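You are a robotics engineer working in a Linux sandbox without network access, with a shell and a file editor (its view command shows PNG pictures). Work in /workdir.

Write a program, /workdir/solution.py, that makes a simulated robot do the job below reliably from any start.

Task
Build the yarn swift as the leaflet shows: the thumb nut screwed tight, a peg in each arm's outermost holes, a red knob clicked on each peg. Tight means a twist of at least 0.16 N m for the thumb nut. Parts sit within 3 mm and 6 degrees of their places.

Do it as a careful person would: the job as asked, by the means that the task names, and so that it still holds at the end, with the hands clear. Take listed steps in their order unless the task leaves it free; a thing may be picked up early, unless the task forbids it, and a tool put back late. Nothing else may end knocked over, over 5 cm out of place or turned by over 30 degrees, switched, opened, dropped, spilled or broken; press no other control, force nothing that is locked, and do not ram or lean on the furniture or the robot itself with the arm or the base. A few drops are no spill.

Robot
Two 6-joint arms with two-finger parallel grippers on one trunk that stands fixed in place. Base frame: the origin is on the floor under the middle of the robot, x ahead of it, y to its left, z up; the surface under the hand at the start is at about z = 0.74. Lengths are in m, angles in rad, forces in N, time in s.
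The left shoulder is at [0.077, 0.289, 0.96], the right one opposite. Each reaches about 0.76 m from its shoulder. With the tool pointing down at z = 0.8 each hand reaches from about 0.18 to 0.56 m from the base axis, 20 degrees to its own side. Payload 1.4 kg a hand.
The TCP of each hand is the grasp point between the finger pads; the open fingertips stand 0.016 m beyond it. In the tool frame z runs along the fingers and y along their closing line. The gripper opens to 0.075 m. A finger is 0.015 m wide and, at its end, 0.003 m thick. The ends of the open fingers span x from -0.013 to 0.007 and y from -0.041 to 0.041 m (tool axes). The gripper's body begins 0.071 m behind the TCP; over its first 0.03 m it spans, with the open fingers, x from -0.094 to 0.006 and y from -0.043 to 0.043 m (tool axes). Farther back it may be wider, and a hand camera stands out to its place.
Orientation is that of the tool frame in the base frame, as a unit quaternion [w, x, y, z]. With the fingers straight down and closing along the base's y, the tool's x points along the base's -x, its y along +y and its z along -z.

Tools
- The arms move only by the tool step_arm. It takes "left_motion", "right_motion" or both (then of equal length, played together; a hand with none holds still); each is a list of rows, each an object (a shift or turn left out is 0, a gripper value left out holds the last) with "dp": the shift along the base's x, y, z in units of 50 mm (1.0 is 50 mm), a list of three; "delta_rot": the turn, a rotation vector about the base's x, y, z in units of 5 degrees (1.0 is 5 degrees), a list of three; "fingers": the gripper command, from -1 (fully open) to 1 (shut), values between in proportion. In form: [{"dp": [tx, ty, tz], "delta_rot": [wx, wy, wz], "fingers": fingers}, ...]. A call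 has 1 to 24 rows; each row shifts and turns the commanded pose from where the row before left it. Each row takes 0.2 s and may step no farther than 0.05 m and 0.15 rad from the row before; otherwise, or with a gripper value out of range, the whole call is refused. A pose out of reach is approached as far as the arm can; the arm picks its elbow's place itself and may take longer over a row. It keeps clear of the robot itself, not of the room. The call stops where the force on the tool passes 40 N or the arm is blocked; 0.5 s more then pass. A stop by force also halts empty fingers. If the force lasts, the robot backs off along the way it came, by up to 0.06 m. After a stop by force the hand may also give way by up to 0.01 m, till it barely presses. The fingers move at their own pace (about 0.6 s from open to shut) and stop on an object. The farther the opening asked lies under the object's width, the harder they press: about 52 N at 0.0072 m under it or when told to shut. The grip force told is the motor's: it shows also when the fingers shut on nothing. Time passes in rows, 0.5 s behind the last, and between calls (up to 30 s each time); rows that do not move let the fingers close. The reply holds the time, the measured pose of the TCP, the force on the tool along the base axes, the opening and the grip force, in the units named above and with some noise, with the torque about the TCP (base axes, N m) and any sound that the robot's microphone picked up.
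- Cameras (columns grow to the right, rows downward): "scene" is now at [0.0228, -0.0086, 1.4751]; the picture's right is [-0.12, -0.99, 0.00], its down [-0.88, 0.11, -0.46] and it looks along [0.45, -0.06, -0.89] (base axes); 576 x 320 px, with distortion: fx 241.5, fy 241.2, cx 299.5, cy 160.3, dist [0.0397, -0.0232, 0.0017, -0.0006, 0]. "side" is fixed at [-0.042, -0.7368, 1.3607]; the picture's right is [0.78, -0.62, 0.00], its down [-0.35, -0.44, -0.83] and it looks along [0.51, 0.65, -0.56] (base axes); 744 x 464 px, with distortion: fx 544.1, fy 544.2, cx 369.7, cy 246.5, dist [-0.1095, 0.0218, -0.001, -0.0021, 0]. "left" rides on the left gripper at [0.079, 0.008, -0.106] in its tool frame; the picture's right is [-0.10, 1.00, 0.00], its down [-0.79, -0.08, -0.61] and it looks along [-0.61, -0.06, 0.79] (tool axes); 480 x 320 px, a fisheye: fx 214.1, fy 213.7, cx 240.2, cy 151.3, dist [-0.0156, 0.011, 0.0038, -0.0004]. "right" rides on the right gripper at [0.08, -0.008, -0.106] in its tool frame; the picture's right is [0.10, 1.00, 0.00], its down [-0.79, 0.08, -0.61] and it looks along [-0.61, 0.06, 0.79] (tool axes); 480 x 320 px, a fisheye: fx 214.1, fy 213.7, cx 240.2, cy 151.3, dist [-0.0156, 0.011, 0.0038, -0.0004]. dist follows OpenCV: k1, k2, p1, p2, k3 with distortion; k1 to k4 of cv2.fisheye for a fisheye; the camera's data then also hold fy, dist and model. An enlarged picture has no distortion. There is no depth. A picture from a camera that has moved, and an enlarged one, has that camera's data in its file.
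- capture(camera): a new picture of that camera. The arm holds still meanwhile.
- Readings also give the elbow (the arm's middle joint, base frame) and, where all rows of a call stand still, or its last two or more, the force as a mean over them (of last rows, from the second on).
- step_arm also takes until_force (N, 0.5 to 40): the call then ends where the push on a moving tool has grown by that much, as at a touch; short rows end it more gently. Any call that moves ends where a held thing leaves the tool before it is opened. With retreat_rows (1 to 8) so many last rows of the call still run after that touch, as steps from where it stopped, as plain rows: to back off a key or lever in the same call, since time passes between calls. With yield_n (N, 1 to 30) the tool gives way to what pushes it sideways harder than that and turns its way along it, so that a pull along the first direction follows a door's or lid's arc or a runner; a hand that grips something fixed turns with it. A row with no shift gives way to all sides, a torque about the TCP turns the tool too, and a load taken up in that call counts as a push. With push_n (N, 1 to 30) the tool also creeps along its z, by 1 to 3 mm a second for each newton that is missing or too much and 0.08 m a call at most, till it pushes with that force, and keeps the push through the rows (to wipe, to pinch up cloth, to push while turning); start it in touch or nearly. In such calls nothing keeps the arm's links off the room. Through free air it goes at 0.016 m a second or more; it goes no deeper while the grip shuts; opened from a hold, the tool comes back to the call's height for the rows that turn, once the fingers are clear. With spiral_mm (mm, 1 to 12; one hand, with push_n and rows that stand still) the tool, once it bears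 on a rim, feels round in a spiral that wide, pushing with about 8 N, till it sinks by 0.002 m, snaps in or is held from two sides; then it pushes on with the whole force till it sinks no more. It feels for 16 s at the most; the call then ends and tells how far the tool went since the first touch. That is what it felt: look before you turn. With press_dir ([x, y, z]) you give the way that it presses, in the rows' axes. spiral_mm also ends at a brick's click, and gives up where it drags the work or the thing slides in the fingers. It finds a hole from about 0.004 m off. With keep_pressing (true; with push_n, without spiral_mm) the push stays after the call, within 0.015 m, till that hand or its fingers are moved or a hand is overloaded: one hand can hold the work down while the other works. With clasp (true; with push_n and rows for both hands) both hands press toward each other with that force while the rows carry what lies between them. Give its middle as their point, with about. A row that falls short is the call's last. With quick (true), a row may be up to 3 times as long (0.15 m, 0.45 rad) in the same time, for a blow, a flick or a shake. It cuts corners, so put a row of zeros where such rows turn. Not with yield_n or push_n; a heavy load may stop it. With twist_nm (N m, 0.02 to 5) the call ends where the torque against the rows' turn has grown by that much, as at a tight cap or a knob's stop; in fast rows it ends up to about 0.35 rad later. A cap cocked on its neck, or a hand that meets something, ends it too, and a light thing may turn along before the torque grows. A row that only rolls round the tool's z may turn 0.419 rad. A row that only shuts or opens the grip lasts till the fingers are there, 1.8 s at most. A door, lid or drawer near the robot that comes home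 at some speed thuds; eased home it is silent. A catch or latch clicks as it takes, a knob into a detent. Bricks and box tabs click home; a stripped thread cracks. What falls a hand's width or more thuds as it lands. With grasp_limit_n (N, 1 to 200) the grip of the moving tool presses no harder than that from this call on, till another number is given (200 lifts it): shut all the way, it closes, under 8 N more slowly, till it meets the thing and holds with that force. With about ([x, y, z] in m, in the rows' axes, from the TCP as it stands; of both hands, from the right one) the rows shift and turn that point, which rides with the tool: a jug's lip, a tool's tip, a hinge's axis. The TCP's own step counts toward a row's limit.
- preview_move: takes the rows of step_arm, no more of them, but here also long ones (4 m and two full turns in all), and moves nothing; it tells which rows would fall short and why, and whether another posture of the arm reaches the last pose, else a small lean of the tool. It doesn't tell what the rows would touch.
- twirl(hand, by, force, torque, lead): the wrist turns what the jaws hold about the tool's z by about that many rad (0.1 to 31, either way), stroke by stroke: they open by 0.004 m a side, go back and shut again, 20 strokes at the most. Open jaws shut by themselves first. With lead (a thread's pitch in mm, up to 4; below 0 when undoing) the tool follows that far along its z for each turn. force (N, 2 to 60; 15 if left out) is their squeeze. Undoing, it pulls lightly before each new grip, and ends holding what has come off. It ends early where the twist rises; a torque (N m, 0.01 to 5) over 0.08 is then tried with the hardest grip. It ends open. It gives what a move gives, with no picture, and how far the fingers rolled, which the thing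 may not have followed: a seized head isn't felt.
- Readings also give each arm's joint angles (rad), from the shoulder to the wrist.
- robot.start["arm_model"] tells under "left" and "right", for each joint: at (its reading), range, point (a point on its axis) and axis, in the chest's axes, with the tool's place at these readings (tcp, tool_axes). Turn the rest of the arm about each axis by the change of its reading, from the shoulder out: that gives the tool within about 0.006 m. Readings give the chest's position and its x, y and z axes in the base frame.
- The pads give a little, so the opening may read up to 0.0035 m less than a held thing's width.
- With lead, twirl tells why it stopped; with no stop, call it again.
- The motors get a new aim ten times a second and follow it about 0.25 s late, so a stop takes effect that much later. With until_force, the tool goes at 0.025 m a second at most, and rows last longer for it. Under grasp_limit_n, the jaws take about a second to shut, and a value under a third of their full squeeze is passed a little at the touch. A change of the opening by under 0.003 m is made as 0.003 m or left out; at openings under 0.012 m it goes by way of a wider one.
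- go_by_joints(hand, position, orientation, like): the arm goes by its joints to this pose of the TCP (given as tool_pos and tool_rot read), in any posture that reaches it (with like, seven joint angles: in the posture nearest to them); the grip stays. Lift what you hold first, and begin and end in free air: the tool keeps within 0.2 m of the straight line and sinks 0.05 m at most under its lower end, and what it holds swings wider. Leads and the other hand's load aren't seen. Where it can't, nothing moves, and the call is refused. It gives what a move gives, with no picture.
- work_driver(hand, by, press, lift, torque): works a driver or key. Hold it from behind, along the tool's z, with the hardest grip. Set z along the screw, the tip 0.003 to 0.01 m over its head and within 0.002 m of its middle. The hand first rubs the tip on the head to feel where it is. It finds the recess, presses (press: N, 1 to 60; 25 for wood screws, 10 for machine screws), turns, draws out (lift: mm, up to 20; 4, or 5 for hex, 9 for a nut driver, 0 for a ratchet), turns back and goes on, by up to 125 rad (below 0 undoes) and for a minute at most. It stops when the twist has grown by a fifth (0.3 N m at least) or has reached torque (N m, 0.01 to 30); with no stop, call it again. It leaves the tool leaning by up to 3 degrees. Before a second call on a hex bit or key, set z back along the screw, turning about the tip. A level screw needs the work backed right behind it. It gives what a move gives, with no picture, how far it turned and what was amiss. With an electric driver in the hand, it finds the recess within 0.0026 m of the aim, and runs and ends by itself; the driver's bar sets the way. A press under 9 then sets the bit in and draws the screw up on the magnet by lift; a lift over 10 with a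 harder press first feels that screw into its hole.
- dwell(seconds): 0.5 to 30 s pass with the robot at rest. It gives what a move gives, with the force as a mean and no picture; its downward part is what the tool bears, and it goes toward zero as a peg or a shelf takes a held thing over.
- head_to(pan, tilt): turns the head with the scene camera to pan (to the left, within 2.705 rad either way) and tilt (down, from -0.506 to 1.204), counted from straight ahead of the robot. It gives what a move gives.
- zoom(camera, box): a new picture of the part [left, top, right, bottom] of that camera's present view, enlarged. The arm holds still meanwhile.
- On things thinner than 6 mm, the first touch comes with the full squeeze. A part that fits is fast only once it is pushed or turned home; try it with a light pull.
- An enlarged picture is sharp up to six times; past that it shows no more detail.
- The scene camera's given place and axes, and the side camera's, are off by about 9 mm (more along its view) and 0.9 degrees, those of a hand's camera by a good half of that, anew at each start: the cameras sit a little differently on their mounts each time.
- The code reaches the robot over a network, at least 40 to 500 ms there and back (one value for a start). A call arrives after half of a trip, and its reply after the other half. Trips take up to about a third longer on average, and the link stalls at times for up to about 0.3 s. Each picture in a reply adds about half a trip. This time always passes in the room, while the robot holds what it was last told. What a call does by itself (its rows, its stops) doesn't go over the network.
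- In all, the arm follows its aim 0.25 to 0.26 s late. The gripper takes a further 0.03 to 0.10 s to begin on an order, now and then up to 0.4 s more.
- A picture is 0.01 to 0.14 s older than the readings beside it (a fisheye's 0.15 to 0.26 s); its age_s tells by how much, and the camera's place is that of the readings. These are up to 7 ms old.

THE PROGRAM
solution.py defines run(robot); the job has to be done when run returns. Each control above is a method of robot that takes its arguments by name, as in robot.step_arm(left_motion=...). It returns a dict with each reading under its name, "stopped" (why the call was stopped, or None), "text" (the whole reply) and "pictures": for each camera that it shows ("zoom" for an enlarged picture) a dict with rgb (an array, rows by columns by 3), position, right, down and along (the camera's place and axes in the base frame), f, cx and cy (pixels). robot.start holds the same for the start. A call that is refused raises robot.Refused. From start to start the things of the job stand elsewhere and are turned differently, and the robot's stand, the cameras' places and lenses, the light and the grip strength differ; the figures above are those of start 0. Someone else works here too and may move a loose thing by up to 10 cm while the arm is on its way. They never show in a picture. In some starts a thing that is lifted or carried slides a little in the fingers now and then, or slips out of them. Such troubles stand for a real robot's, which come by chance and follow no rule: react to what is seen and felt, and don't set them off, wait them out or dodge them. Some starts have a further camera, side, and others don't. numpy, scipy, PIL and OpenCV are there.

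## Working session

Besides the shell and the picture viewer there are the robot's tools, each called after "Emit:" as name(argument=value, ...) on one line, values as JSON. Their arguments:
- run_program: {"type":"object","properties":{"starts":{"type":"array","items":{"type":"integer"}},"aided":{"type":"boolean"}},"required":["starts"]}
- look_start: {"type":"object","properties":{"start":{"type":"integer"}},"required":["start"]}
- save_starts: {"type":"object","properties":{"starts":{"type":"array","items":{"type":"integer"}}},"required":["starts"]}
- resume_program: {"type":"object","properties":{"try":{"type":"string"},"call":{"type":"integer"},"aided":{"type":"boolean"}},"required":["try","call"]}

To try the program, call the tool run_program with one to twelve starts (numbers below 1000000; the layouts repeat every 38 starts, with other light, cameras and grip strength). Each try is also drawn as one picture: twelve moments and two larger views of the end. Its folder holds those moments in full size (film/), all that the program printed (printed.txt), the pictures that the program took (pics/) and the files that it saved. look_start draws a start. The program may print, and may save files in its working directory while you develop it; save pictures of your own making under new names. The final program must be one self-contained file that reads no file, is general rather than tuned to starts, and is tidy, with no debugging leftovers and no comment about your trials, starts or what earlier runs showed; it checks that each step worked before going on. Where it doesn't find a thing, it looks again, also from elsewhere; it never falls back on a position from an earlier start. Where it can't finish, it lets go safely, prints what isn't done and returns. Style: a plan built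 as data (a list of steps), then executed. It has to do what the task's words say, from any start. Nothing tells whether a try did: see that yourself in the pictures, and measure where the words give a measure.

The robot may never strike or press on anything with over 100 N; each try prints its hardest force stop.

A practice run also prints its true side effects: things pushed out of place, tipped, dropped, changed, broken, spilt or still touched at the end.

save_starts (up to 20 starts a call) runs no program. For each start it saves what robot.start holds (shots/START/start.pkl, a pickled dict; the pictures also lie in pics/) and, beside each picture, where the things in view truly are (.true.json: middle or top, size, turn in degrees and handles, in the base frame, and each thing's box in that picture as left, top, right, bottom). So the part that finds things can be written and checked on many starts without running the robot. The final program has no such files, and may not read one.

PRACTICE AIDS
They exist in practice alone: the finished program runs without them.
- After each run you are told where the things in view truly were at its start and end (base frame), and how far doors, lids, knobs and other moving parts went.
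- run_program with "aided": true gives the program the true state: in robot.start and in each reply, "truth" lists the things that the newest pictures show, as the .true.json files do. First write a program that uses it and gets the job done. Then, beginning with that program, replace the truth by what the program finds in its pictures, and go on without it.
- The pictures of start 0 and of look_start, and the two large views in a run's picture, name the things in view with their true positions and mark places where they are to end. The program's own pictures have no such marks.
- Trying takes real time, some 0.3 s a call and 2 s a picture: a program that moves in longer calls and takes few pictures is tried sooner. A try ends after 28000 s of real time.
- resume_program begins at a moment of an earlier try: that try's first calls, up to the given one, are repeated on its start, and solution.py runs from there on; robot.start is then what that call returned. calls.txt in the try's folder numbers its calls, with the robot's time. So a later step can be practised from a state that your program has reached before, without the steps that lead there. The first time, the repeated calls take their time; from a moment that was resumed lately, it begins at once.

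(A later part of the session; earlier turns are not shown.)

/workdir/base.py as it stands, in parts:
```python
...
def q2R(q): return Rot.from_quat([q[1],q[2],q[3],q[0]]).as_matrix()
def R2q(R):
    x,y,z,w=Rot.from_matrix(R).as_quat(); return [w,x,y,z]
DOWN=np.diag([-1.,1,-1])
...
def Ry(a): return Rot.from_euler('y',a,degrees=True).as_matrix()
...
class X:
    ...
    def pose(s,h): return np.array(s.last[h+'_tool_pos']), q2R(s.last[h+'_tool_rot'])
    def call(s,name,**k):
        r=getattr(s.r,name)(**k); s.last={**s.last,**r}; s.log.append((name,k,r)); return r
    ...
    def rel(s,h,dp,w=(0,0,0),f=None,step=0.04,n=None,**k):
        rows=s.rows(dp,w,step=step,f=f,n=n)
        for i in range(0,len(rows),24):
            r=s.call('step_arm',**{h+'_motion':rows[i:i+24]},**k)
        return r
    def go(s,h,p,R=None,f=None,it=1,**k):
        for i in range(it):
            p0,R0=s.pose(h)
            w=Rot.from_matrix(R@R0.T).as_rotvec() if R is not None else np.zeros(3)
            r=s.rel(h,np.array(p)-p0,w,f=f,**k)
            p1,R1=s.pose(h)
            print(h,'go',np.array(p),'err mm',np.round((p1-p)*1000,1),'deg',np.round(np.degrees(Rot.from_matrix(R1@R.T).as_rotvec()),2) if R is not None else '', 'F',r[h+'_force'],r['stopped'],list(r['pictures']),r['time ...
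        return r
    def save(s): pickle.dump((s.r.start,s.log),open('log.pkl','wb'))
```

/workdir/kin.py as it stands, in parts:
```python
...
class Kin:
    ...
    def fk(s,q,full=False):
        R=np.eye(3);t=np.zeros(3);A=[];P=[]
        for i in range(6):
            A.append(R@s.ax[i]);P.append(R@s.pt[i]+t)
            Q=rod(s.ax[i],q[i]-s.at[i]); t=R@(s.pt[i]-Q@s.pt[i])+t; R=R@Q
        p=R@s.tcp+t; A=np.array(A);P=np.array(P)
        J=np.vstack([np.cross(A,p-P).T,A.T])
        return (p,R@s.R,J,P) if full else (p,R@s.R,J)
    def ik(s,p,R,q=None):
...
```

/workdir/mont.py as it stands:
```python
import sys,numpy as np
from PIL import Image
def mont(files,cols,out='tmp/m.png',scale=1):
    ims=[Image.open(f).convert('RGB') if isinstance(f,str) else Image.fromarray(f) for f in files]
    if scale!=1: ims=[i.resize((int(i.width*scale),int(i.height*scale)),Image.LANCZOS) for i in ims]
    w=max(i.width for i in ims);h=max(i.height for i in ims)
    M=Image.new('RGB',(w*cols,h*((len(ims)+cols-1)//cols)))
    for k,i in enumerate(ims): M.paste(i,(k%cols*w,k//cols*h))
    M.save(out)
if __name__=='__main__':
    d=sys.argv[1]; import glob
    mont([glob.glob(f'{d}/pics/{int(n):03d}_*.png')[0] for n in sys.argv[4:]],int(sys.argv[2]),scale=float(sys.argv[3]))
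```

Emit:
run_program(starts=[7])

```text
start 7: the program ran to its end; ended at 158 s after 152 calls; force stops 0; side effects: none; picture: runs/004_start7/film.png
truly, at the start (base frame, m): cross foot middle [0.405, 0.245, 0.758], turned -88.0 degrees; swift spacer middle [0.32, 0.331, 0.766], turned -127.0 degrees; thrust washer middle [0.325, 0.16, 0.76], turned -90.0 degrees; swift arm middle [0.475, 0.185, 0.758], turned -90.0 degrees; swift arm middle [0.475, -0.245, 0.758], turned -90.0 degrees; swift peg middle [0.39, -0.262, 0.796], turned -90.0 degrees; swift peg middle [0.39, -0.307, 0.796], turned -90.0 degrees; swift peg middle [0.39, -0.352, 0.796], turned -90.0 degrees; swift peg middle [0.39, -0.397, 0.796], turned -90.0 degrees; thumb nut middle [0.239, 0.242, 0.758], turned -170.0 degrees; peg knob middle [0.525, -0.303, 0.75], turned 87.0 degrees; peg knob middle [0.413, -0.218, 0.759], turned 14.0 degrees; peg knob middle [0.229, -0.248, 0.759], turned 38.0 degrees; peg knob middle [0.253, -0.177, 0.759], turned -149.0 degrees; swift foot middle [0.335, -0.03, 0.794], turned -45.0 degrees; swift project board middle [0.345, -0.03, 0.753], turned -90.0 degrees
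truly, at the end (base frame, m): cross foot middle [0.405, 0.245, 0.758], turned -88.0 degrees; swift spacer middle [0.32, 0.331, 0.766], turned -127.0 degrees; thrust washer middle [0.325, 0.16, 0.76], turned -90.0 degrees; swift arm middle [0.475, 0.185, 0.758], turned -90.0 degrees; swift arm middle [0.475, -0.245, 0.758], turned -90.0 degrees; swift peg middle [0.39, -0.262, 0.796], turned -90.0 degrees; swift peg middle [0.39, -0.307, 0.796], turned -90.0 degrees; swift peg middle [0.39, -0.352, 0.796], turned -90.0 degrees; swift peg middle [0.39, -0.397, 0.796], turned -90.0 degrees; thumb nut middle [0.239, 0.242, 0.758], turned -170.0 degrees; peg knob middle [0.525, -0.303, 0.75], turned 87.0 degrees; peg knob middle [0.413, -0.218, 0.759], turned 14.0 degrees; peg knob middle [0.229, -0.248, 0.759], turned 38.0 degrees; peg knob middle [0.253, -0.177, 0.759], turned -149.0 degrees; swift foot middle [0.335, -0.03, 0.794], turned -45.0 degrees; swift project board middle [0.345, -0.03, 0.753], turned -90.0 degrees
```

```bash
cd /workdir; ls runs; cat > an1.py <<'EOF'
from kin import *
import sys,glob
st,l=pickle.load(open(glob.glob('runs/004*/log.pkl')[0],'rb'))
K=Kin(st['arm_model']['left'],np.array(st['chest position']))
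p=np.array(st['left_tool_pos']);R=q2R(st['left_tool_rot'])
D=[];q0=None
for n,k,r in l:
    for row in k.get('left_motion',[]):
        p=p+np.array(row['dp'])*0.05; R=Rot.from_rotvec(np.radians(np.array(row['delta_rot'])*5)).as_matrix()@R
    qc,_=K.ik(p,R); q=np.array(r['left_joint angles'])[[0,1,3,4,5,6]]
    q2,_=K.ik(np.array(r['left_tool_pos']),q2R(r['left_tool_rot']))
    J=K.fk(q)[2]; tau=J.T@np.r_[r['left_force'],r['left_torque']]
    D.append(np.r_[qc,q,tau,q2])
D=np.array(D); qc,q,tau,q2=D[:,:6],D[:,6:12],D[:,12:18],D[:,18:]
print('q-q2 std',(q-q2).std(0))
import matplotlib
EOF
python3 an1.py 2>&1 | tail -3; cat >> an1.py <<'EOF'
EOF
sed -i '$d' an1.py; cat >> an1.py <<'EOF'
for j in range(6):
    e=qc[:,j]-q2[:,j]; a=np.polyfit(e,tau[:,j],1); print(j,'kp',a,'res',(tau[:,j]-np.polyval(a,e)).std(),'e range',np.percentile(e,[2,25,50,75,98]))
for j in range(6):
    print('joint',j)
    print(' '.join('%.0f/%.0f/%.0f'%(1000*(qc[i,j]-qc[i-1,j]),1000*(q2[i,j]-q2[i-1,j]),1000*(qc[i,j]-q2[i,j])) for i in range(2,60)))
EOF
python3 an1.py
```

```text
002_start0
003_start0
004_start7
  File "/workdir/an1.py", line 16, in <module>
    import matplotlib
ModuleNotFoundError: No module named 'matplotlib'
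q-q2 std [0.0007 0.0011 0.0014 0.0013 0.0009 0.0011]
0 kp [-18.4396   0.0061] res 0.18735107287356906 e range [-0.0078 -0.0031  0.0006  0.0049  0.0096]
1 kp [12.6202  0.1983] res 0.43400767281286745 e range [-0.0374 -0.0225 -0.0087  0.0112  0.0307]
2 kp [-76.2312  -0.3105] res 0.6358372042388771 e range [-0.0288 -0.0166 -0.0038  0.0098  0.0202]
3 kp [25.5078 -0.1151] res 0.8041309841864982 e range [-0.0451 -0.0099  0.0016  0.0101  0.0415]
4 kp [-2.3948  0.0035] res 0.10390564588637512 e range [-0.0266 -0.0009  0.0058  0.0143  0.0251]
5 kp [-2.7688  0.0036] res 0.05630953809082674 e range [-0.0225 -0.0092  0.0017  0.0106  0.0272]
joint 0
-55/-61/-5 55/49/1 5/2/5 -2/1/3 -4/-1/0 9/4/5 -9/-4/-0 -6/-1/-5 2/0/-4 5/1/-0 3/2/1 -3/-2/-1 -38/-33/-5 11/4/2 27/23/6 -10/-3/-1 10/4/5 -19/-6/-9 6/-0/-3 14/7/4 66/72/-2 -66/-62/-5 77/69/3 -24/-14/-7 -54/-58/-3 -139/-136/-6 139/134/-1 -16/-9/-8 5/0/-3 11/5/3 -29/-22/-4 29/16/9 -61/-52/-1 17/5/12 44/47/9 7/6/10 -7/1/2 126/125/3 -39/-31/-6 -87/-90/-3 -1/-4/1 1/1/0 4/1/3 -1/-1/3 -3/-1/1 -10/-2/-7 10/3/0 6/2/3 -2/0/2 -4/-1/-1 -4/-4/-1 4/0/2 26/21/7 -8/-1/-0 -18/-11/-7 10/2/1 -10/-5/-5 -0/-1/-4
joint 1
-13/-2/-1 13/2/10 26/10/26 -8/3/15 -18/-3/-1 -13/0/-14 13/1/-1 3/1/1 -1/1/-2 -2/-1/-2 -22/0/-25 22/1/-3 14/-1/12 -4/0/7 -9/-1/-1 -29/-2/-29 29/1/-1 22/1/20 -7/-0/14 -15/1/-3 126/97/26 -126/-66/-34 -13/-22/-26 1/-2/-23 12/0/-11 76/37/28 -76/-18/-30 13/-2/-15 -6/-3/-19 -7/1/-26 94/44/24 -94/-43/-27 117/59/31 -39/7/-15 -78/-61/-32 0/-10/-21 -0/0/-22 -60/-55/-27 15/0/-12 45/15/18 -25/1/-8 25/-0/17 -7/-1/11 2/0/13 5/0/18 12/7/22 -12/3/7 0/-2/9 -0/1/7 -0/-1/8 5/1/12 -5/0/7 37/24/20 -11/1/8 -26/1/-18 20/1/1 -20/-2/-17 -1/-2/-17
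joint 2
16/-5/-2 -16/-5/-13 -13/-2/-24 4/-3/-16 9/2/-9 32/7/16 -32/0/-17 2/-1/-13 -1/-2/-12 -1/1/-15 27/-1/14 -27/-0/-13 -50/-40/-23 15/-2/-6 35/10/19 16/17/18 -16/0/2 -68/-55/-12 21/-0/9 47/41/15 -215/-180/-21 215/183/11 114/117/9 -31/-7/-16 -83/-75/-24 -159/-157/-25 159/119/14 -168/-138/-16 53/30/7 115/110/12 -101/-66/-23 101/70/8 -260/-238/-14 84/59/11 176/171/16 -2/6/7 2/-0/10 47/39/18 -10/3/4 -37/-17/-15 25/-1/10 -25/2/-17 5/0/-12 -1/-0/-13 -3/-2/-15 -33/-30/-18 33/-5/20 11/12/19 -3/-1/17 -7/1/9 -17/-2/-6 17/0/10 -79/-55/-14 24/-1/11 55/47/19 119/127/11 -119/-91/-17 9/1/-9
joint 3
11/-12/-2 -11/1/-14 -15/-19/-10 4/1/-6 10/-1/5 -14/1/-10 14/1/3 1/0/4 -0/3/1 -1/-2/2 -12/1/-11 12/-0/1 19/3/18 -6/5/7 -13/-2/-4 20/8/7 -20/-3/-10 56/33/13 -17/2/-6 -39/-24/-22 137/74/42 -137/-56/-40 -93/-102/-31 26/-12/6 68/43/31 67/67/31 -67/-23/-14 96/60/23 -29/4/-10 -67/-49/-28 -62/-78/-11 62/34/17 233/189/61 -73/6/-17 -160/-131/-46 5/-37/-5 -5/-1/-9 25/8/8 -10/-3/1 -15/-0/-13 -3/-6/-11 3/-4/-4 -5/-2/-8 2/1/-7 4/1/-4 25/7/15 -25/5/-16 -14/-12/-18 4/0/-14 10/-0/-4 18/4/10 -18/0/-8 49/25/16 -15/8/-7 -34/-18/-23 -187/-157/-53 187/118/16 -8/5/3
joint 4
-36/-17/-19 36/2/15 -9/-1/7 3/2/8 6/0/14 -6/-0/8 6/-1/14 1/0/15 -0/1/13 -0/-1/14 -14/-0/0 14/0/14 -36/-5/-17 11/-3/-3 25/5/17 10/9/19 -10/2/6 18/9/15 -5/1/8 -12/-0/-4 13/-0/9 -13/-1/-3 108/70/36 -32/15/-11 -76/-57/-30 -131/-124/-37 131/72/22 -66/-23/-21 20/-6/4 46/27/23 -10/8/5 10/2/13 -63/-26/-24 18/-10/3 46/24/25 6/13/17 -6/4/7 59/43/23 -18/8/-3 -42/-20/-24 -34/-36/-22 34/-6/17 13/13/17 -4/2/12 -9/-2/4 12/4/12 -12/-3/3 2/1/5 -1/0/5 -2/0/3 -2/-1/2 2/0/4 3/2/5 -1/-0/4 -2/0/2 8/-0/10 -8/-1/3 -3/-1/1
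joint 5
23/-1/3 -23/-3/-17 -29/-26/-20 9/-7/-3 21/5/12 25/22/15 -25/2/-12 -6/-5/-13 2/0/-11 4/-1/-6 1/0/-6 -1/-2/-5 10/3/2 -3/-0/-1 -6/-1/-6 -15/-7/-14 15/-0/1 -37/-20/-17 11/-2/-3 26/7/16 -5/3/8 5/2/10 97/79/29 -30/14/-15 -68/-61/-21 -97/-94/-24 97/53/19 42/42/19 -13/5/1 -29/-14/-14 -105/-97/-23 105/56/27 -81/-34/-20 24/-11/14 57/44/28 4/19/12 -4/1/8 62/52/18 -20/5/-7 -42/-28/-21 -9/-17/-14 9/-1/-4 25/5/16 -8/3/5 -18/-1/-11 -31/-24/-18 31/1/12 -0/2/9 0/0/9 0/1/8 5/0/13 -5/0/8 32/17/23 -9/5/8 -22/-3/-11 75/36/27 -75/-31/-17 -9/-13/-13
```

```bash
cd /workdir
cat >> base.py <<'EOF'
def proj(c,P):
    P=np.atleast_2d(P)-c['position']; x=P@c['right'];y=P@c['down'];z=P@c['along']
    if c.get('model')=='fisheye':
        r=np.hypot(x,y)+1e-12;t=np.arctan2(r,z);k=c['dist'];d=t*(1+k[0]*t**2+k[1]*t**4+k[2]*t**6+k[3]*t**8)/r;x=x*d;y=y*d
    else:
        x=x/z;y=y/z
        if 'dist' in c:
            k=c['dist'];r=x*x+y*y;g=1+k[0]*r+k[1]*r*r+k[4]*r**3
            x,y=x*g+2*k[2]*x*y+k[3]*(r+2*x*x),y*g+k[2]*(r+2*y*y)+2*k[3]*x*y
    return np.c_[c['f']*x+c['cx'],c.get('fy',c['f'])*y+c['cy']]
def zoomat(x,cam,P,mag=6):
    c=x.cams[cam]; u,v=proj(c,P)[0]; H,W=c['rgb'].shape[:2]; w,h=W/mag/2,H/mag/2
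    u=np.clip(u,w,W-w);v=np.clip(v,h,H-h)
    return x.call('zoom',camera=cam,box=[int(u-w),int(v-h),int(u+w),int(v+h)])
def cap(x,cam):
    r=x.call('capture',camera=cam); x.__dict__.setdefault('cams',{})[cam]=r['pictures'][cam]; return r
def truth(r,name): return [t for t in r['truth'] if t['name']==name]
EOF
cat base.py > solution.py; cat >> solution.py <<'EOF'
def run(robot):
    x=X(robot)
    x.go('right',[0.25,-0.5,1.0],DOWN)
    x.go('left',[0.25,0.42,1.0],DOWN)
    x.call('head_to',pan=-0.05,tilt=1.1)
    cap(x,'scene'); cap(x,'side')
    for P in ([.335,-.03,.79],[.39,-.33,.79],[.325,.16,.76],[.239,.242,.758],[.32,.331,.766],[.253,-.177,.759]): zoomat(x,'side',P)
    for P in ([.335,-.03,.79],[.39,-.33,.79],[.475,.185,.76],[.475,.05,.76],[.475,-.11,.76],[.405,.245,.76]): zoomat(x,'scene',P)
    x.go('left',[0.33,0.16,0.80],DOWN,it=2); cap(x,'left'); zoomat(x,'left',[.325,.16,.76],3)
    x.go('left',[0.33,0.16,0.90],DOWN)
    x.go('left',[0.24,0.242,0.81],DOWN,it=2); cap(x,'left'); zoomat(x,'left',[.239,.242,.758],3)
    x.go('left',[0.30,0.1,0.92],DOWN)
    x.go('left',[0.335,-0.03,0.87],DOWN,it=2); cap(x,'left'); zoomat(x,'left',[.335,-.03,.83],4); zoomat(x,'left',[.335,-.03,.76],3)
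    x.go('left',[0.30,0.2,0.92],DOWN)
    x.go('right',[0.39,-0.307,0.88],DOWN,it=2); cap(x,'right'); zoomat(x,'right',[.39,-.307,.83],4); zoomat(x,'right',[.39,-.307,.77],3)
    x.go('left',[0.49,0.185,0.80],DOWN,it=2); cap(x,'left'); zoomat(x,'left',[.475,.185,.76],4)
    x.save()
EOF
```

```text
(no output)
```

Emit:
run_program(starts=[7], aided=true)

```text
start 7: the program ran to its end; ended at 38 s after 42 calls; force stops 0; side effects: none; picture: runs/005_start7/film.png
truly, at the start (base frame, m): cross foot middle [0.405, 0.245, 0.758], turned -88.0 degrees; swift spacer middle [0.32, 0.331, 0.766], turned -127.0 degrees; thrust washer middle [0.325, 0.16, 0.76], turned -90.0 degrees; swift arm middle [0.475, 0.185, 0.758], turned -90.0 degrees; swift arm middle [0.475, -0.245, 0.758], turned -90.0 degrees; swift peg middle [0.39, -0.262, 0.796], turned -90.0 degrees; swift peg middle [0.39, -0.307, 0.796], turned -90.0 degrees; swift peg middle [0.39, -0.352, 0.796], turned -90.0 degrees; swift peg middle [0.39, -0.397, 0.796], turned -90.0 degrees; thumb nut middle [0.239, 0.242, 0.758], turned -170.0 degrees; peg knob middle [0.525, -0.303, 0.75], turned 87.0 degrees; peg knob middle [0.413, -0.218, 0.759], turned 14.0 degrees; peg knob middle [0.229, -0.248, 0.759], turned 38.0 degrees; peg knob middle [0.253, -0.177, 0.759], turned -149.0 degrees; swift foot middle [0.335, -0.03, 0.794], turned -45.0 degrees; swift project board middle [0.345, -0.03, 0.753], turned -90.0 degrees
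truly, at the end (base frame, m): cross foot middle [0.405, 0.245, 0.758], turned -88.0 degrees; swift spacer middle [0.32, 0.331, 0.766], turned -127.0 degrees; thrust washer middle [0.325, 0.16, 0.76], turned -90.0 degrees; swift arm middle [0.475, 0.185, 0.758], turned -90.0 degrees; swift arm middle [0.475, -0.245, 0.758], turned -90.0 degrees; swift peg middle [0.39, -0.262, 0.796], turned -90.0 degrees; swift peg middle [0.39, -0.307, 0.796], turned -90.0 degrees; swift peg middle [0.39, -0.352, 0.796], turned -90.0 degrees; swift peg middle [0.39, -0.397, 0.796], turned -90.0 degrees; thumb nut middle [0.239, 0.242, 0.758], turned -170.0 degrees; peg knob middle [0.525, -0.303, 0.75], turned 87.0 degrees; peg knob middle [0.413, -0.218, 0.759], turned 14.0 degrees; peg knob middle [0.229, -0.248, 0.759], turned 38.0 degrees; peg knob middle [0.253, -0.177, 0.759], turned -149.0 degrees; yarn swift leaflet middle [0.63, -0.029, 0.873], turned -90.0 degrees; swift foot middle [0.335, -0.03, 0.794], turned -45.0 degrees
right go [ 0.25 -0.5   1.  ] err mm [-1.3 -0.1 -0.5] deg [-1.03 -0.11 -2.29] F [-2.9, 2.4, -2.8] None [] 2.7
left go [0.25 0.42 1.  ] err mm [ 1.  -1.4 -4.5] deg [0.46 0.69 2.41] F [-0.2, 0.4, -2.1] None [] 4.7
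left go [0.33 0.16 0.8 ] err mm [-8.6  7.8  4.6] deg [ 0.11  0.23 -2.06] F [-3.5, 1.7, -0.3] None [] 14.8
left go [0.33 0.16 0.8 ] err mm [ 4.9 -1.6  1.3] deg [-0.46 -0.92  0.69] F [-4.3, 3.0, 1.3] None [] 15.8
left go [0.33 0.16 0.9 ] err mm [  9.4  -7.5 -11.5] deg [-0.57 -1.15  0.46] F [-0.2, 0.4, -2.7] None [] 18.1
left go [0.24  0.242 0.81 ] err mm [-8.8  0.4  8.9] deg [0.69 2.18 0.92] F [2.1, -1.6, -0.9] None [] 19.9
left go [0.24  0.242 0.81 ] err mm [ 1.4 -1.5  3.5] deg [ 0.   -0.8  -0.23] F [1.7, -1.2, 1.1] None [] 20.9
left go [0.3  0.1  0.92] err mm [ 9.5 -1.4 -0.6] deg [-2.18 -2.98 -1.61] F [-3.4, 2.1, 0.1] None [] 23.6
left go [ 0.335 -0.03   0.87 ] err mm [-2.8 -0.5  1.4] deg [0.46 0.92 0.  ] F [-3.7, 4.0, -1.5] None [] 25.2
left go [ 0.335 -0.03   0.87 ] err mm [-6.2  3.4  2.5] deg [1.37 1.83 0.69] F [-1.5, 0.9, 0.0] None [] 26.2
left go [0.3  0.2  0.92] err mm [ 5.3 -4.9 -4.3] deg [ 0.   -0.34  2.64] F [3.5, -0.8, 0.9] None [] 29.6
right go [ 0.39  -0.307  0.88 ] err mm [-7.9 -0.6 -2.1] deg [0.8  1.26 2.41] F [-5.4, -0.6, -0.6] None [] 31.8
right go [ 0.39  -0.307  0.88 ] err mm [2.3 2.  3.3] deg [ 0.69 -0.57 -0.46] F [-6.8, 0.7, 0.5] None [] 32.7
left go [0.49  0.185 0.8  ] err mm [ 2.  -2.8  3.3] deg [-0.34 -2.29  0.  ] F [-6.3, 1.6, -0.3] None [] 36.1
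left go [0.49  0.185 0.8  ] err mm [-1.6 -0.6  2.9] deg [ 0.23  0.23 -0.34] F [-8.5, 1.5, 0.4] None [] 37.1
```

```bash
cd /workdir; ls runs/005*/pics | grep png | tr '\n' ' '; python3 mont.py runs/005_start7 2 1 6 7 8 9 10 11
```

```text
000_left.png 000_right.png 000_scene.png 000_side.png 005_scene.png 006_side.png 007_zoom.png 008_zoom.png 009_zoom.png 010_zoom.png 011_zoom.png 012_zoom.png 013_zoom.png 014_zoom.png 015_zoom.png 016_zoom.png 017_zoom.png 019_zoom.png 022_left.png 023_zoom.png 028_left.png 029_zoom.png 034_left.png 035_zoom.png 036_zoom.png 041_right.png 042_zoom.png 043_zoom.png 047_left.png 048_zoom.png 
```

View /workdir/tmp/m.png

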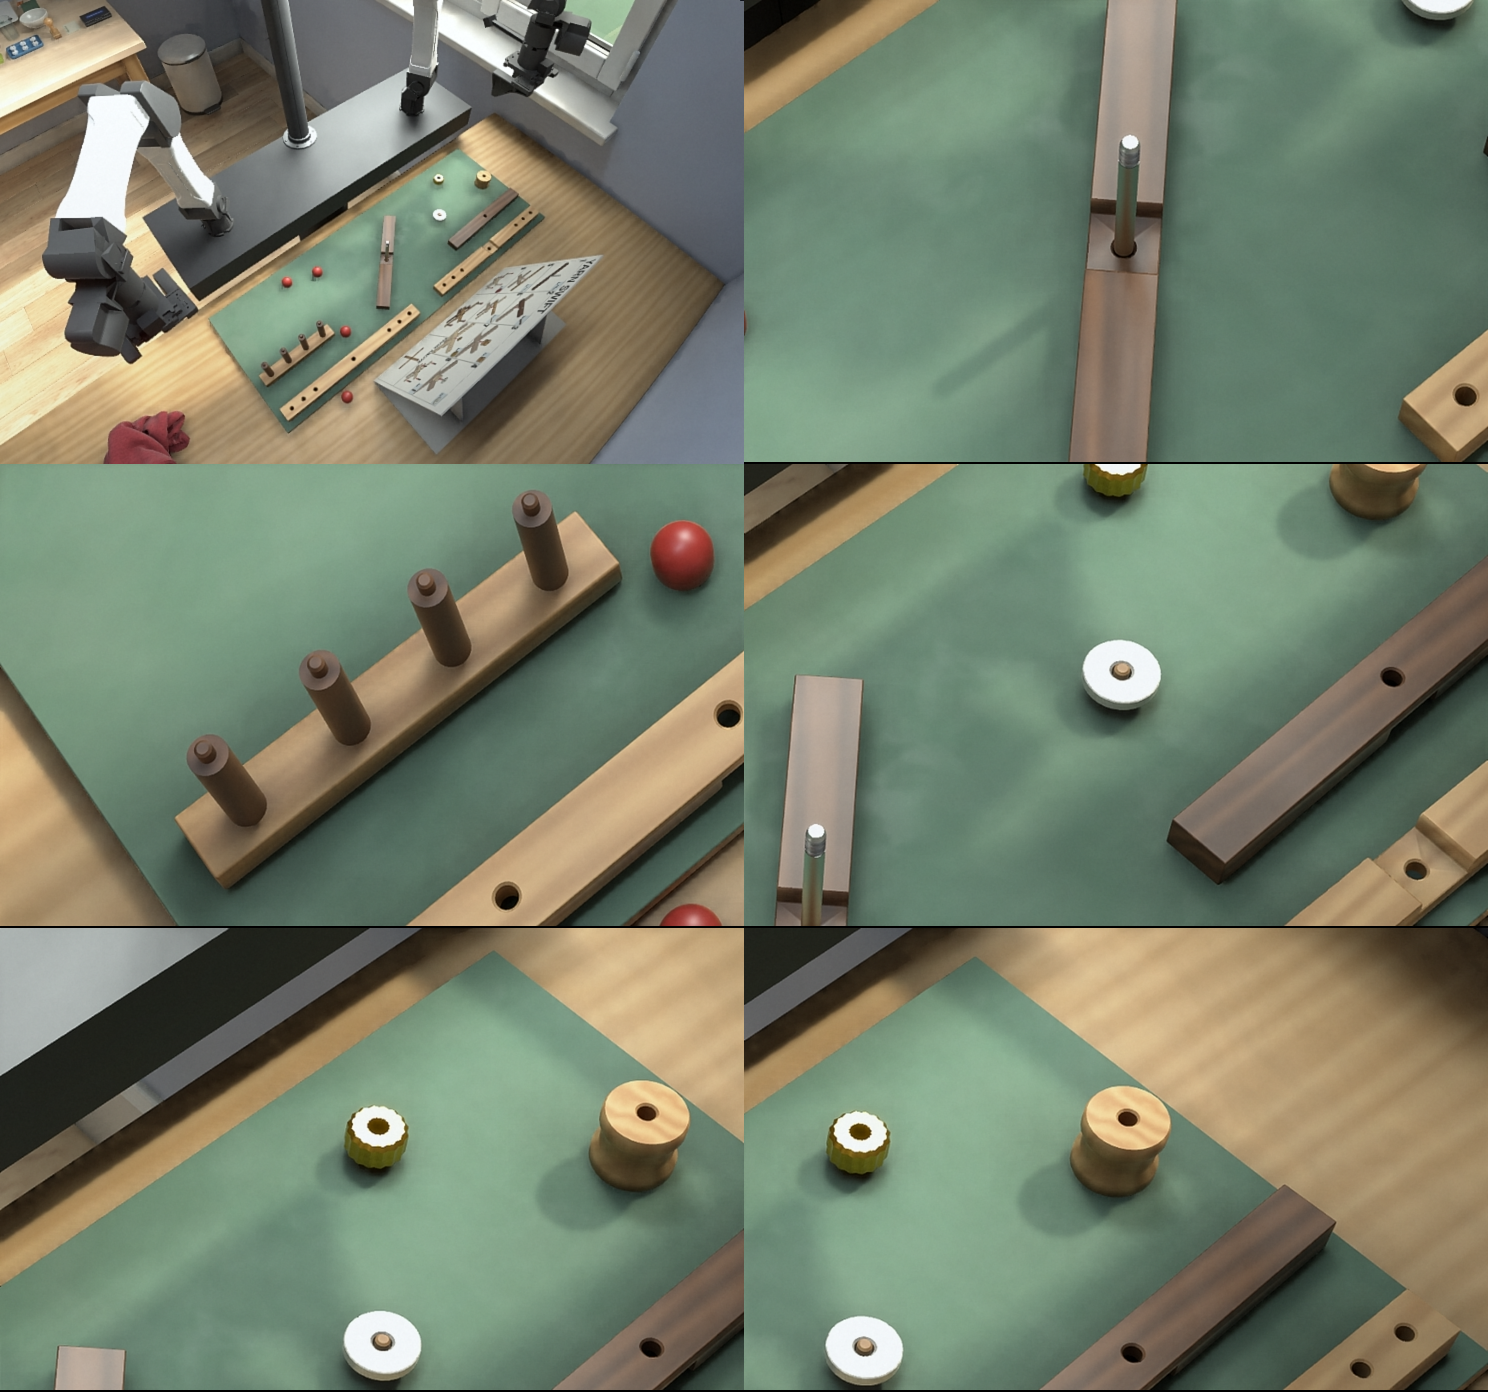

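```bash
cd /workdir; python3 mont.py runs/005_start7 3 1.1 22 23 28 29 34 35 36 41 42 43 47 48
```

```text
(no output)
```

View /workdir/tmp/m.png

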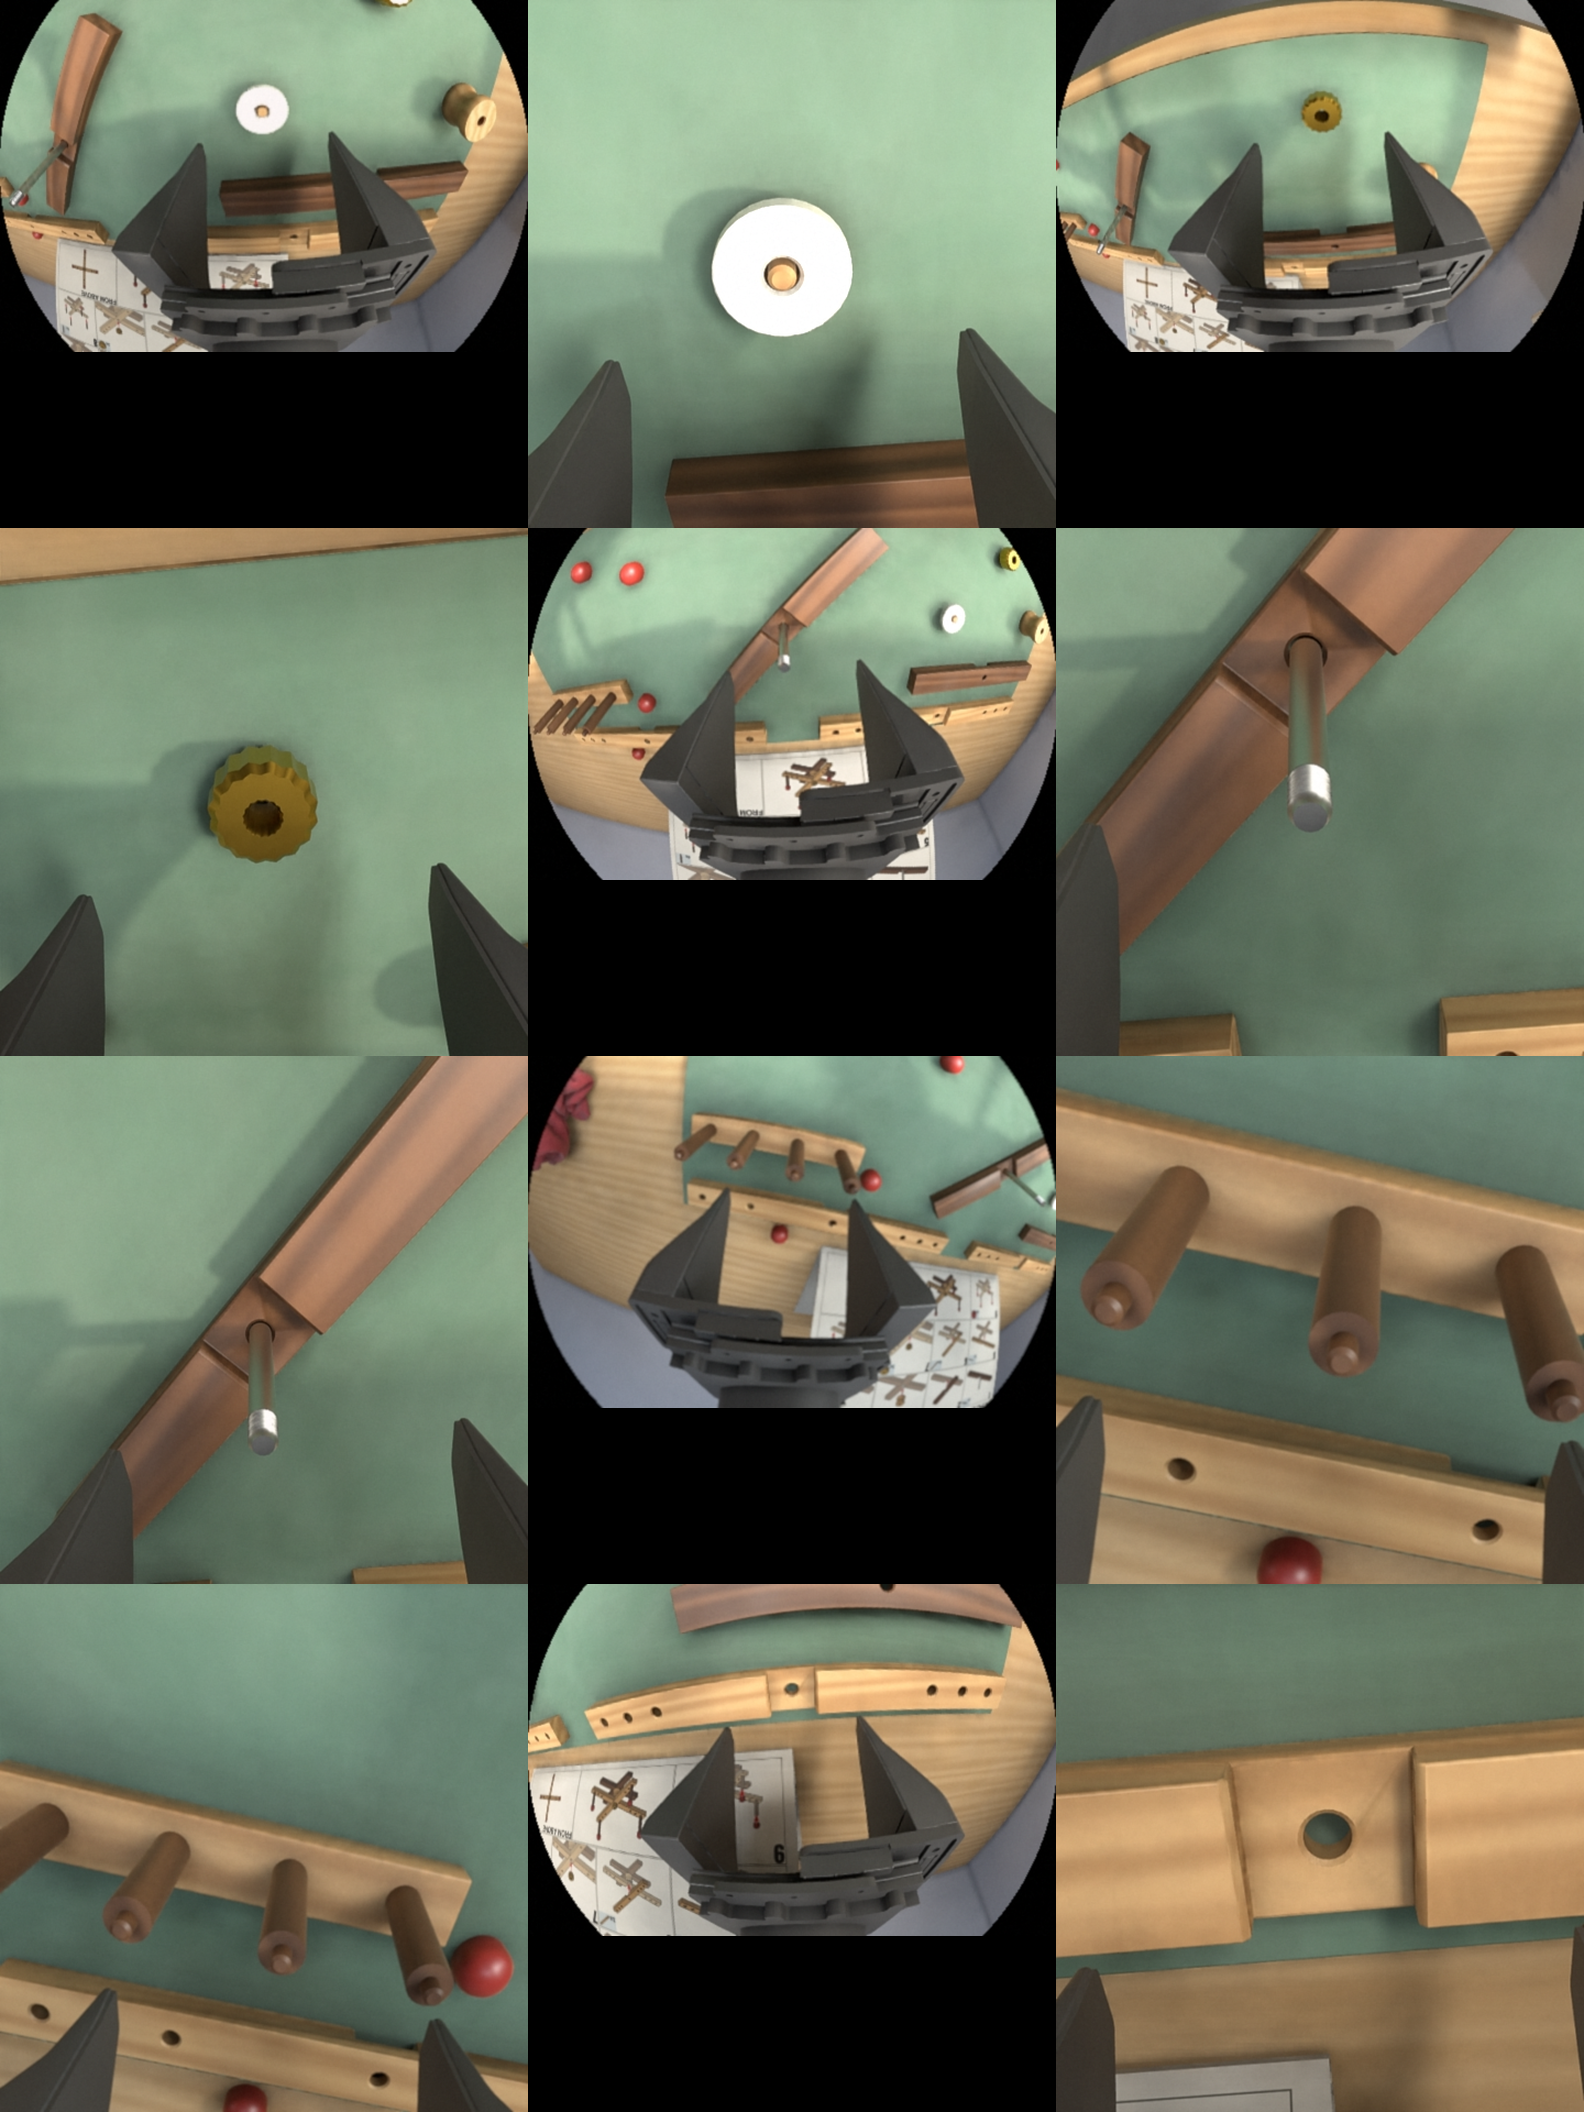

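```bash
cd /workdir; cat runs/005_start7/pics/023_zoom.json; echo; cat runs/005_start7/pics/022_left.json; echo
cat base.py > solution.py; sed -n '/^def rod/,/^if __name__/p' kin.py | sed '$d' >> solution.py; cat >> solution.py <<'EOF'
IDX=[0,1,3,4,5,6]
class C:
    def __init__(s,x,h):
        s.x=x;s.h=h;s.K=Kin(x.r.start['arm_model'][h],np.array(x.r.start['chest position']));s.p,s.R=x.pose(h);s.q=s.K.ik(s.p,s.R)[0]
    def send(s,qs,**k):
        rows=[]
        for q in qs:
            p,R,_=s.K.fk(q); rows.append({'dp':((p-s.p)/0.05).tolist(),'delta_rot':(np.degrees(Rot.from_matrix(R@s.R.T).as_rotvec())/5).tolist()}); s.p,s.R,s.q=p,R,q
        return s.x.call('step_arm',**{s.h+'_motion':rows},**k)
    def meas(s): return s.K.ik(*s.x.pose(s.h),s.q)[0]
    def line(s,q):
        n=int(np.ceil(np.abs(q-s.q).max()/0.06))+1; return [s.q+(q-s.q)*(i+1)/n for i in range(n)]
DB=np.array([8,28,19,24,20,20])*1e-3
def run(robot):
    x=X(robot); rng=np.random.default_rng(0)
    x.rel('right',[0,-0.3,0])
    c=C(x,'left')
    P=np.array([0.45,0.15,0.90]);R=Ry(-15)@DOWN
    def rep(tag,qt):
        p,R,_=c.K.fk(qt); print(tag,'mm',np.round((x.pose('left')[0]-p)*1000,1),'mrad',np.round((c.meas()-qt)*1000))
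    sg=np.array([1,1,1,-1,1,1])
    for mode in ('fast','slow','fastbig','one'):
        for i in range(6):
            qt=c.K.ik(P+rng.normal(size=3)*0.012,R,c.q)[0]
            if mode=='one':
                c.send(c.line(qt+np.sign(qt-c.meas())*DB*0.8)+[]); rep(mode,qt)
                c.send([qt,qt]); rep('   relax',qt); continue
            c.send(c.line(qt))
            if mode=='fast': qs=[qt+DB*sg*a*(-1)**k for k,a in enumerate(np.linspace(1.6,0.6,14))]
            if mode=='fastbig': qs=[qt+DB*sg*a*(-1)**k for k,a in enumerate(np.linspace(2.0,0.8,20))]
            if mode=='slow': qs=[qt+DB*sg*a*(-1)**k for k,a in enumerate(np.linspace(1.35,0.6,10)) for _ in range(2)]
            try: c.send(qs+[qt])
            except robot.Refused as e: print(e); return
            rep(mode,qt)
    for i in range(4):
        p=P+rng.normal(size=3)*0.02
        r=x.call('go_by_joints',hand='left',position=p.tolist(),orientation=R2q(R)); print('gbj',(x.pose('left')[0]-p)*1000,r['time_s'])
    x.save()
EOF
```

```text
{"position": [0.2533, 0.1648, 0.9064], "right": [0.0801, 0.9967, -0.0059], "down": [0.7773, -0.0588, 0.6264], "along": [0.6241, -0.0548, -0.7795], "f": 559.6, "cx": 233.8, "cy": 384.6, "age_s": 0.253}
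{"position": [0.2533, 0.1651, 0.9064], "right": [0.0814, 0.9966, -0.0059], "down": [0.7773, -0.0598, 0.6263], "along": [0.6238, -0.0556, -0.7796], "f": 214.1, "cx": 240.2, "cy": 151.3, "fy": 213.7, "dist": [-0.0156, 0.011, 0.0038, -0.0004], "model": "fisheye", "age_s": 0.238}
```

Emit:
run_program(starts=[7], aided=true)

```text
start 7: the program ran to its end; ended at 15 s after 7 calls; force stops 0; side effects: none; picture: runs/006_start7/film.png
truly, at the start (base frame, m): cross foot middle [0.405, 0.245, 0.758], turned -88.0 degrees; swift spacer middle [0.32, 0.331, 0.766], turned -127.0 degrees; thrust washer middle [0.325, 0.16, 0.76], turned -90.0 degrees; swift arm middle [0.475, 0.185, 0.758], turned -90.0 degrees; swift arm middle [0.475, -0.245, 0.758], turned -90.0 degrees; swift peg middle [0.39, -0.262, 0.796], turned -90.0 degrees; swift peg middle [0.39, -0.307, 0.796], turned -90.0 degrees; swift peg middle [0.39, -0.352, 0.796], turned -90.0 degrees; swift peg middle [0.39, -0.397, 0.796], turned -90.0 degrees; thumb nut middle [0.239, 0.242, 0.758], turned -170.0 degrees; peg knob middle [0.525, -0.303, 0.75], turned 87.0 degrees; peg knob middle [0.413, -0.218, 0.759], turned 14.0 degrees; peg knob middle [0.229, -0.248, 0.759], turned 38.0 degrees; peg knob middle [0.253, -0.177, 0.759], turned -149.0 degrees; swift foot middle [0.335, -0.03, 0.794], turned -45.0 degrees; swift project board middle [0.345, -0.03, 0.753], turned -90.0 degrees
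truly, at the end (base frame, m): cross foot middle [0.405, 0.245, 0.758], turned -88.0 degrees; swift spacer middle [0.32, 0.331, 0.766], turned -127.0 degrees; thrust washer middle [0.325, 0.16, 0.76], turned -90.0 degrees; swift arm middle [0.475, 0.185, 0.758], turned -90.0 degrees; swift arm middle [0.475, -0.245, 0.758], turned -90.0 degrees; swift peg middle [0.39, -0.262, 0.796], turned -90.0 degrees; swift peg middle [0.39, -0.307, 0.796], turned -90.0 degrees; swift peg middle [0.39, -0.352, 0.796], turned -90.0 degrees; swift peg middle [0.39, -0.397, 0.796], turned -90.0 degrees; thumb nut middle [0.239, 0.242, 0.758], turned -170.0 degrees; peg knob middle [0.525, -0.303, 0.75], turned 87.0 degrees; peg knob middle [0.413, -0.218, 0.759], turned 14.0 degrees; peg knob middle [0.229, -0.248, 0.759], turned 38.0 degrees; peg knob middle [0.253, -0.177, 0.759], turned -149.0 degrees; yarn swift leaflet middle [0.63, -0.029, 0.873], turned -90.0 degrees; swift foot middle [0.335, -0.03, 0.794], turned -45.0 degrees
fast mm [-2.8  1.4 -3.4] mrad [-2.  0. 12. -2. -2.  1.]
fast mm [-1.7  0.6 -1.6] mrad [ 0. -1.  8. -1.  0.  0.]
row 2 steps farther than a row can; nothing moved
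```

```bash
cd /workdir; sed -i 's/try: c.send(qs+\[qt\])/try: c.send(qs+[qt],quick=True)/' solution.py
```

```text
(no output)
```

Emit:
run_program(starts=[7], aided=true)

```text
start 7: the program ran to its end; ended at 133 s after 53 calls; force stops 0; side effects: none; picture: runs/007_start7/film.png
truly, at the start (base frame, m): cross foot middle [0.405, 0.245, 0.758], turned -88.0 degrees; swift spacer middle [0.32, 0.331, 0.766], turned -127.0 degrees; thrust washer middle [0.325, 0.16, 0.76], turned -90.0 degrees; swift arm middle [0.475, 0.185, 0.758], turned -90.0 degrees; swift arm middle [0.475, -0.245, 0.758], turned -90.0 degrees; swift peg middle [0.39, -0.262, 0.796], turned -90.0 degrees; swift peg middle [0.39, -0.307, 0.796], turned -90.0 degrees; swift peg middle [0.39, -0.352, 0.796], turned -90.0 degrees; swift peg middle [0.39, -0.397, 0.796], turned -90.0 degrees; thumb nut middle [0.239, 0.242, 0.758], turned -170.0 degrees; peg knob middle [0.525, -0.303, 0.75], turned 87.0 degrees; peg knob middle [0.413, -0.218, 0.759], turned 14.0 degrees; peg knob middle [0.229, -0.248, 0.759], turned 38.0 degrees; peg knob middle [0.253, -0.177, 0.759], turned -149.0 degrees; swift foot middle [0.335, -0.03, 0.794], turned -45.0 degrees; swift project board middle [0.345, -0.03, 0.753], turned -90.0 degrees
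truly, at the end (base frame, m): cross foot middle [0.405, 0.245, 0.758], turned -88.0 degrees; swift spacer middle [0.32, 0.331, 0.766], turned -127.0 degrees; thrust washer middle [0.325, 0.16, 0.76], turned -90.0 degrees; swift arm middle [0.475, 0.185, 0.758], turned -90.0 degrees; swift arm middle [0.475, -0.245, 0.758], turned -90.0 degrees; swift peg middle [0.39, -0.262, 0.796], turned -90.0 degrees; swift peg middle [0.39, -0.307, 0.796], turned -90.0 degrees; swift peg middle [0.39, -0.352, 0.796], turned -90.0 degrees; swift peg middle [0.39, -0.397, 0.796], turned -90.0 degrees; thumb nut middle [0.239, 0.242, 0.758], turned -170.0 degrees; peg knob middle [0.525, -0.303, 0.75], turned 87.0 degrees; peg knob middle [0.413, -0.218, 0.759], turned 14.0 degrees; peg knob middle [0.229, -0.248, 0.759], turned 38.0 degrees; peg knob middle [0.253, -0.177, 0.759], turned -149.0 degrees; swift foot middle [0.335, -0.03, 0.794], turned -45.0 degrees; swift project board middle [0.345, -0.03, 0.753], turned -90.0 degrees
fast mm [-3.1  1.5 -2.6] mrad [-2. -2. 13. -0. -4.  1.]
fast mm [-2.   0.7 -1.6] mrad [-1. -3. 11. -3. -2. -0.]
fast mm [-1.6  0.6 -0.6] mrad [ 2. -4.  8. -1.  6. -1.]
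fast mm [-2.2  0.9 -6.9] mrad [-2. 14.  5. -0. -4. -0.]
fast mm [-2.5  1.5 -6.7] mrad [-2. 16.  2.  4. -1.  2.]
fast mm [-1.8 -0.1 -1.6] mrad [2. 1. 5. 1. 3. 4.]
slow mm [-2.1  0.2 -1.7] mrad [ 1.  4. -1.  8.  0. -0.]
slow mm [-1.4  0.6 -3.7] mrad [ 0.  6.  5. -1.  1.  0.]
slow mm [ 0.2  0.4 -0.9] mrad [-2. -1.  5. -6. -2.  1.]
slow mm [-3.2  1.7 -5.1] mrad [-1.  5. 12. -1. -0. -0.]
slow mm [-1.4 -0.8 -2.7] mrad [ 4.  2.  7. -5.  3.  2.]
slow mm [-3.2  0.3 -4.8] mrad [ 2.  5. 11. -1.  2.  3.]
fastbig mm [-2.1  1.6 -7.7] mrad [-1. 19.  0.  5.  0. -4.]
fastbig mm [-4.1  0.8 -8.8] mrad [ 3.  8. 21. -7.  2. -0.]
fastbig mm [-2.9 -0.2 -7.4] mrad [ 3. 16.  3.  4.  1.  2.]
fastbig mm [-2.6  0.3 -7.2] mrad [ 2.  9. 15. -7.  2.  4.]
fastbig mm [-3.2  0.  -4.6] mrad [ 2.  4. 11. -1.  0.  1.]
fastbig mm [-3.3  0.  -5.4] mrad [ 3.  7. 10. -0.  1.  5.]
one mm [-0.8 -1.9 -4.2] mrad [ 5. 14. -5.  3.  1.  2.]
   relax mm [-0.4 -1.6 -3.8] mrad [ 5. 11. -2. -1.  2.  1.]
one mm [-5.   0.3 -4.1] mrad [ 5. -6. 25. -8.  4.  7.]
   relax mm [-4.4  0.8 -3. ] mrad [ 2. -6. 20. -4.  1.  6.]
one mm [-1.4 -0.9 -3.1] mrad [ 3.  3.  7. -4.  1.  5.]
   relax mm [-2.8  0.2 -3.4] mrad [ 1.  4.  6.  4. -1.  6.]
one mm [-2.5  0.6 -5.9] mrad [ 0. 14.  2.  5. -1.  1.]
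   relax mm [-0.3 -0.8 -4.3] mrad [ 1.  8.  5. -8. -1.  2.]
one mm [-3.   0.8 -1.8] mrad [ 1. -6. 15. -4.  2. -1.]
   relax mm [-4.4  0.7 -1. ] mrad [ 2. -7. 15.  2.  1. -3.]
one mm [ 0.8 -1.6 -2.3] mrad [  2.  17. -16.  10.  -2.   3.]
   relax mm [ 0.6 -1.1 -4. ] mrad [ 1. 15. -6.  1. -1.  6.]
gbj [ 4.0208 -5.8419  6.8598] 129.4
gbj [-5.2914  3.2306 -8.101 ] 130.8
gbj [1.5189 2.8521 6.5296] 131.9
gbj [-0.7361 -0.9487 10.9229] 132.9
```

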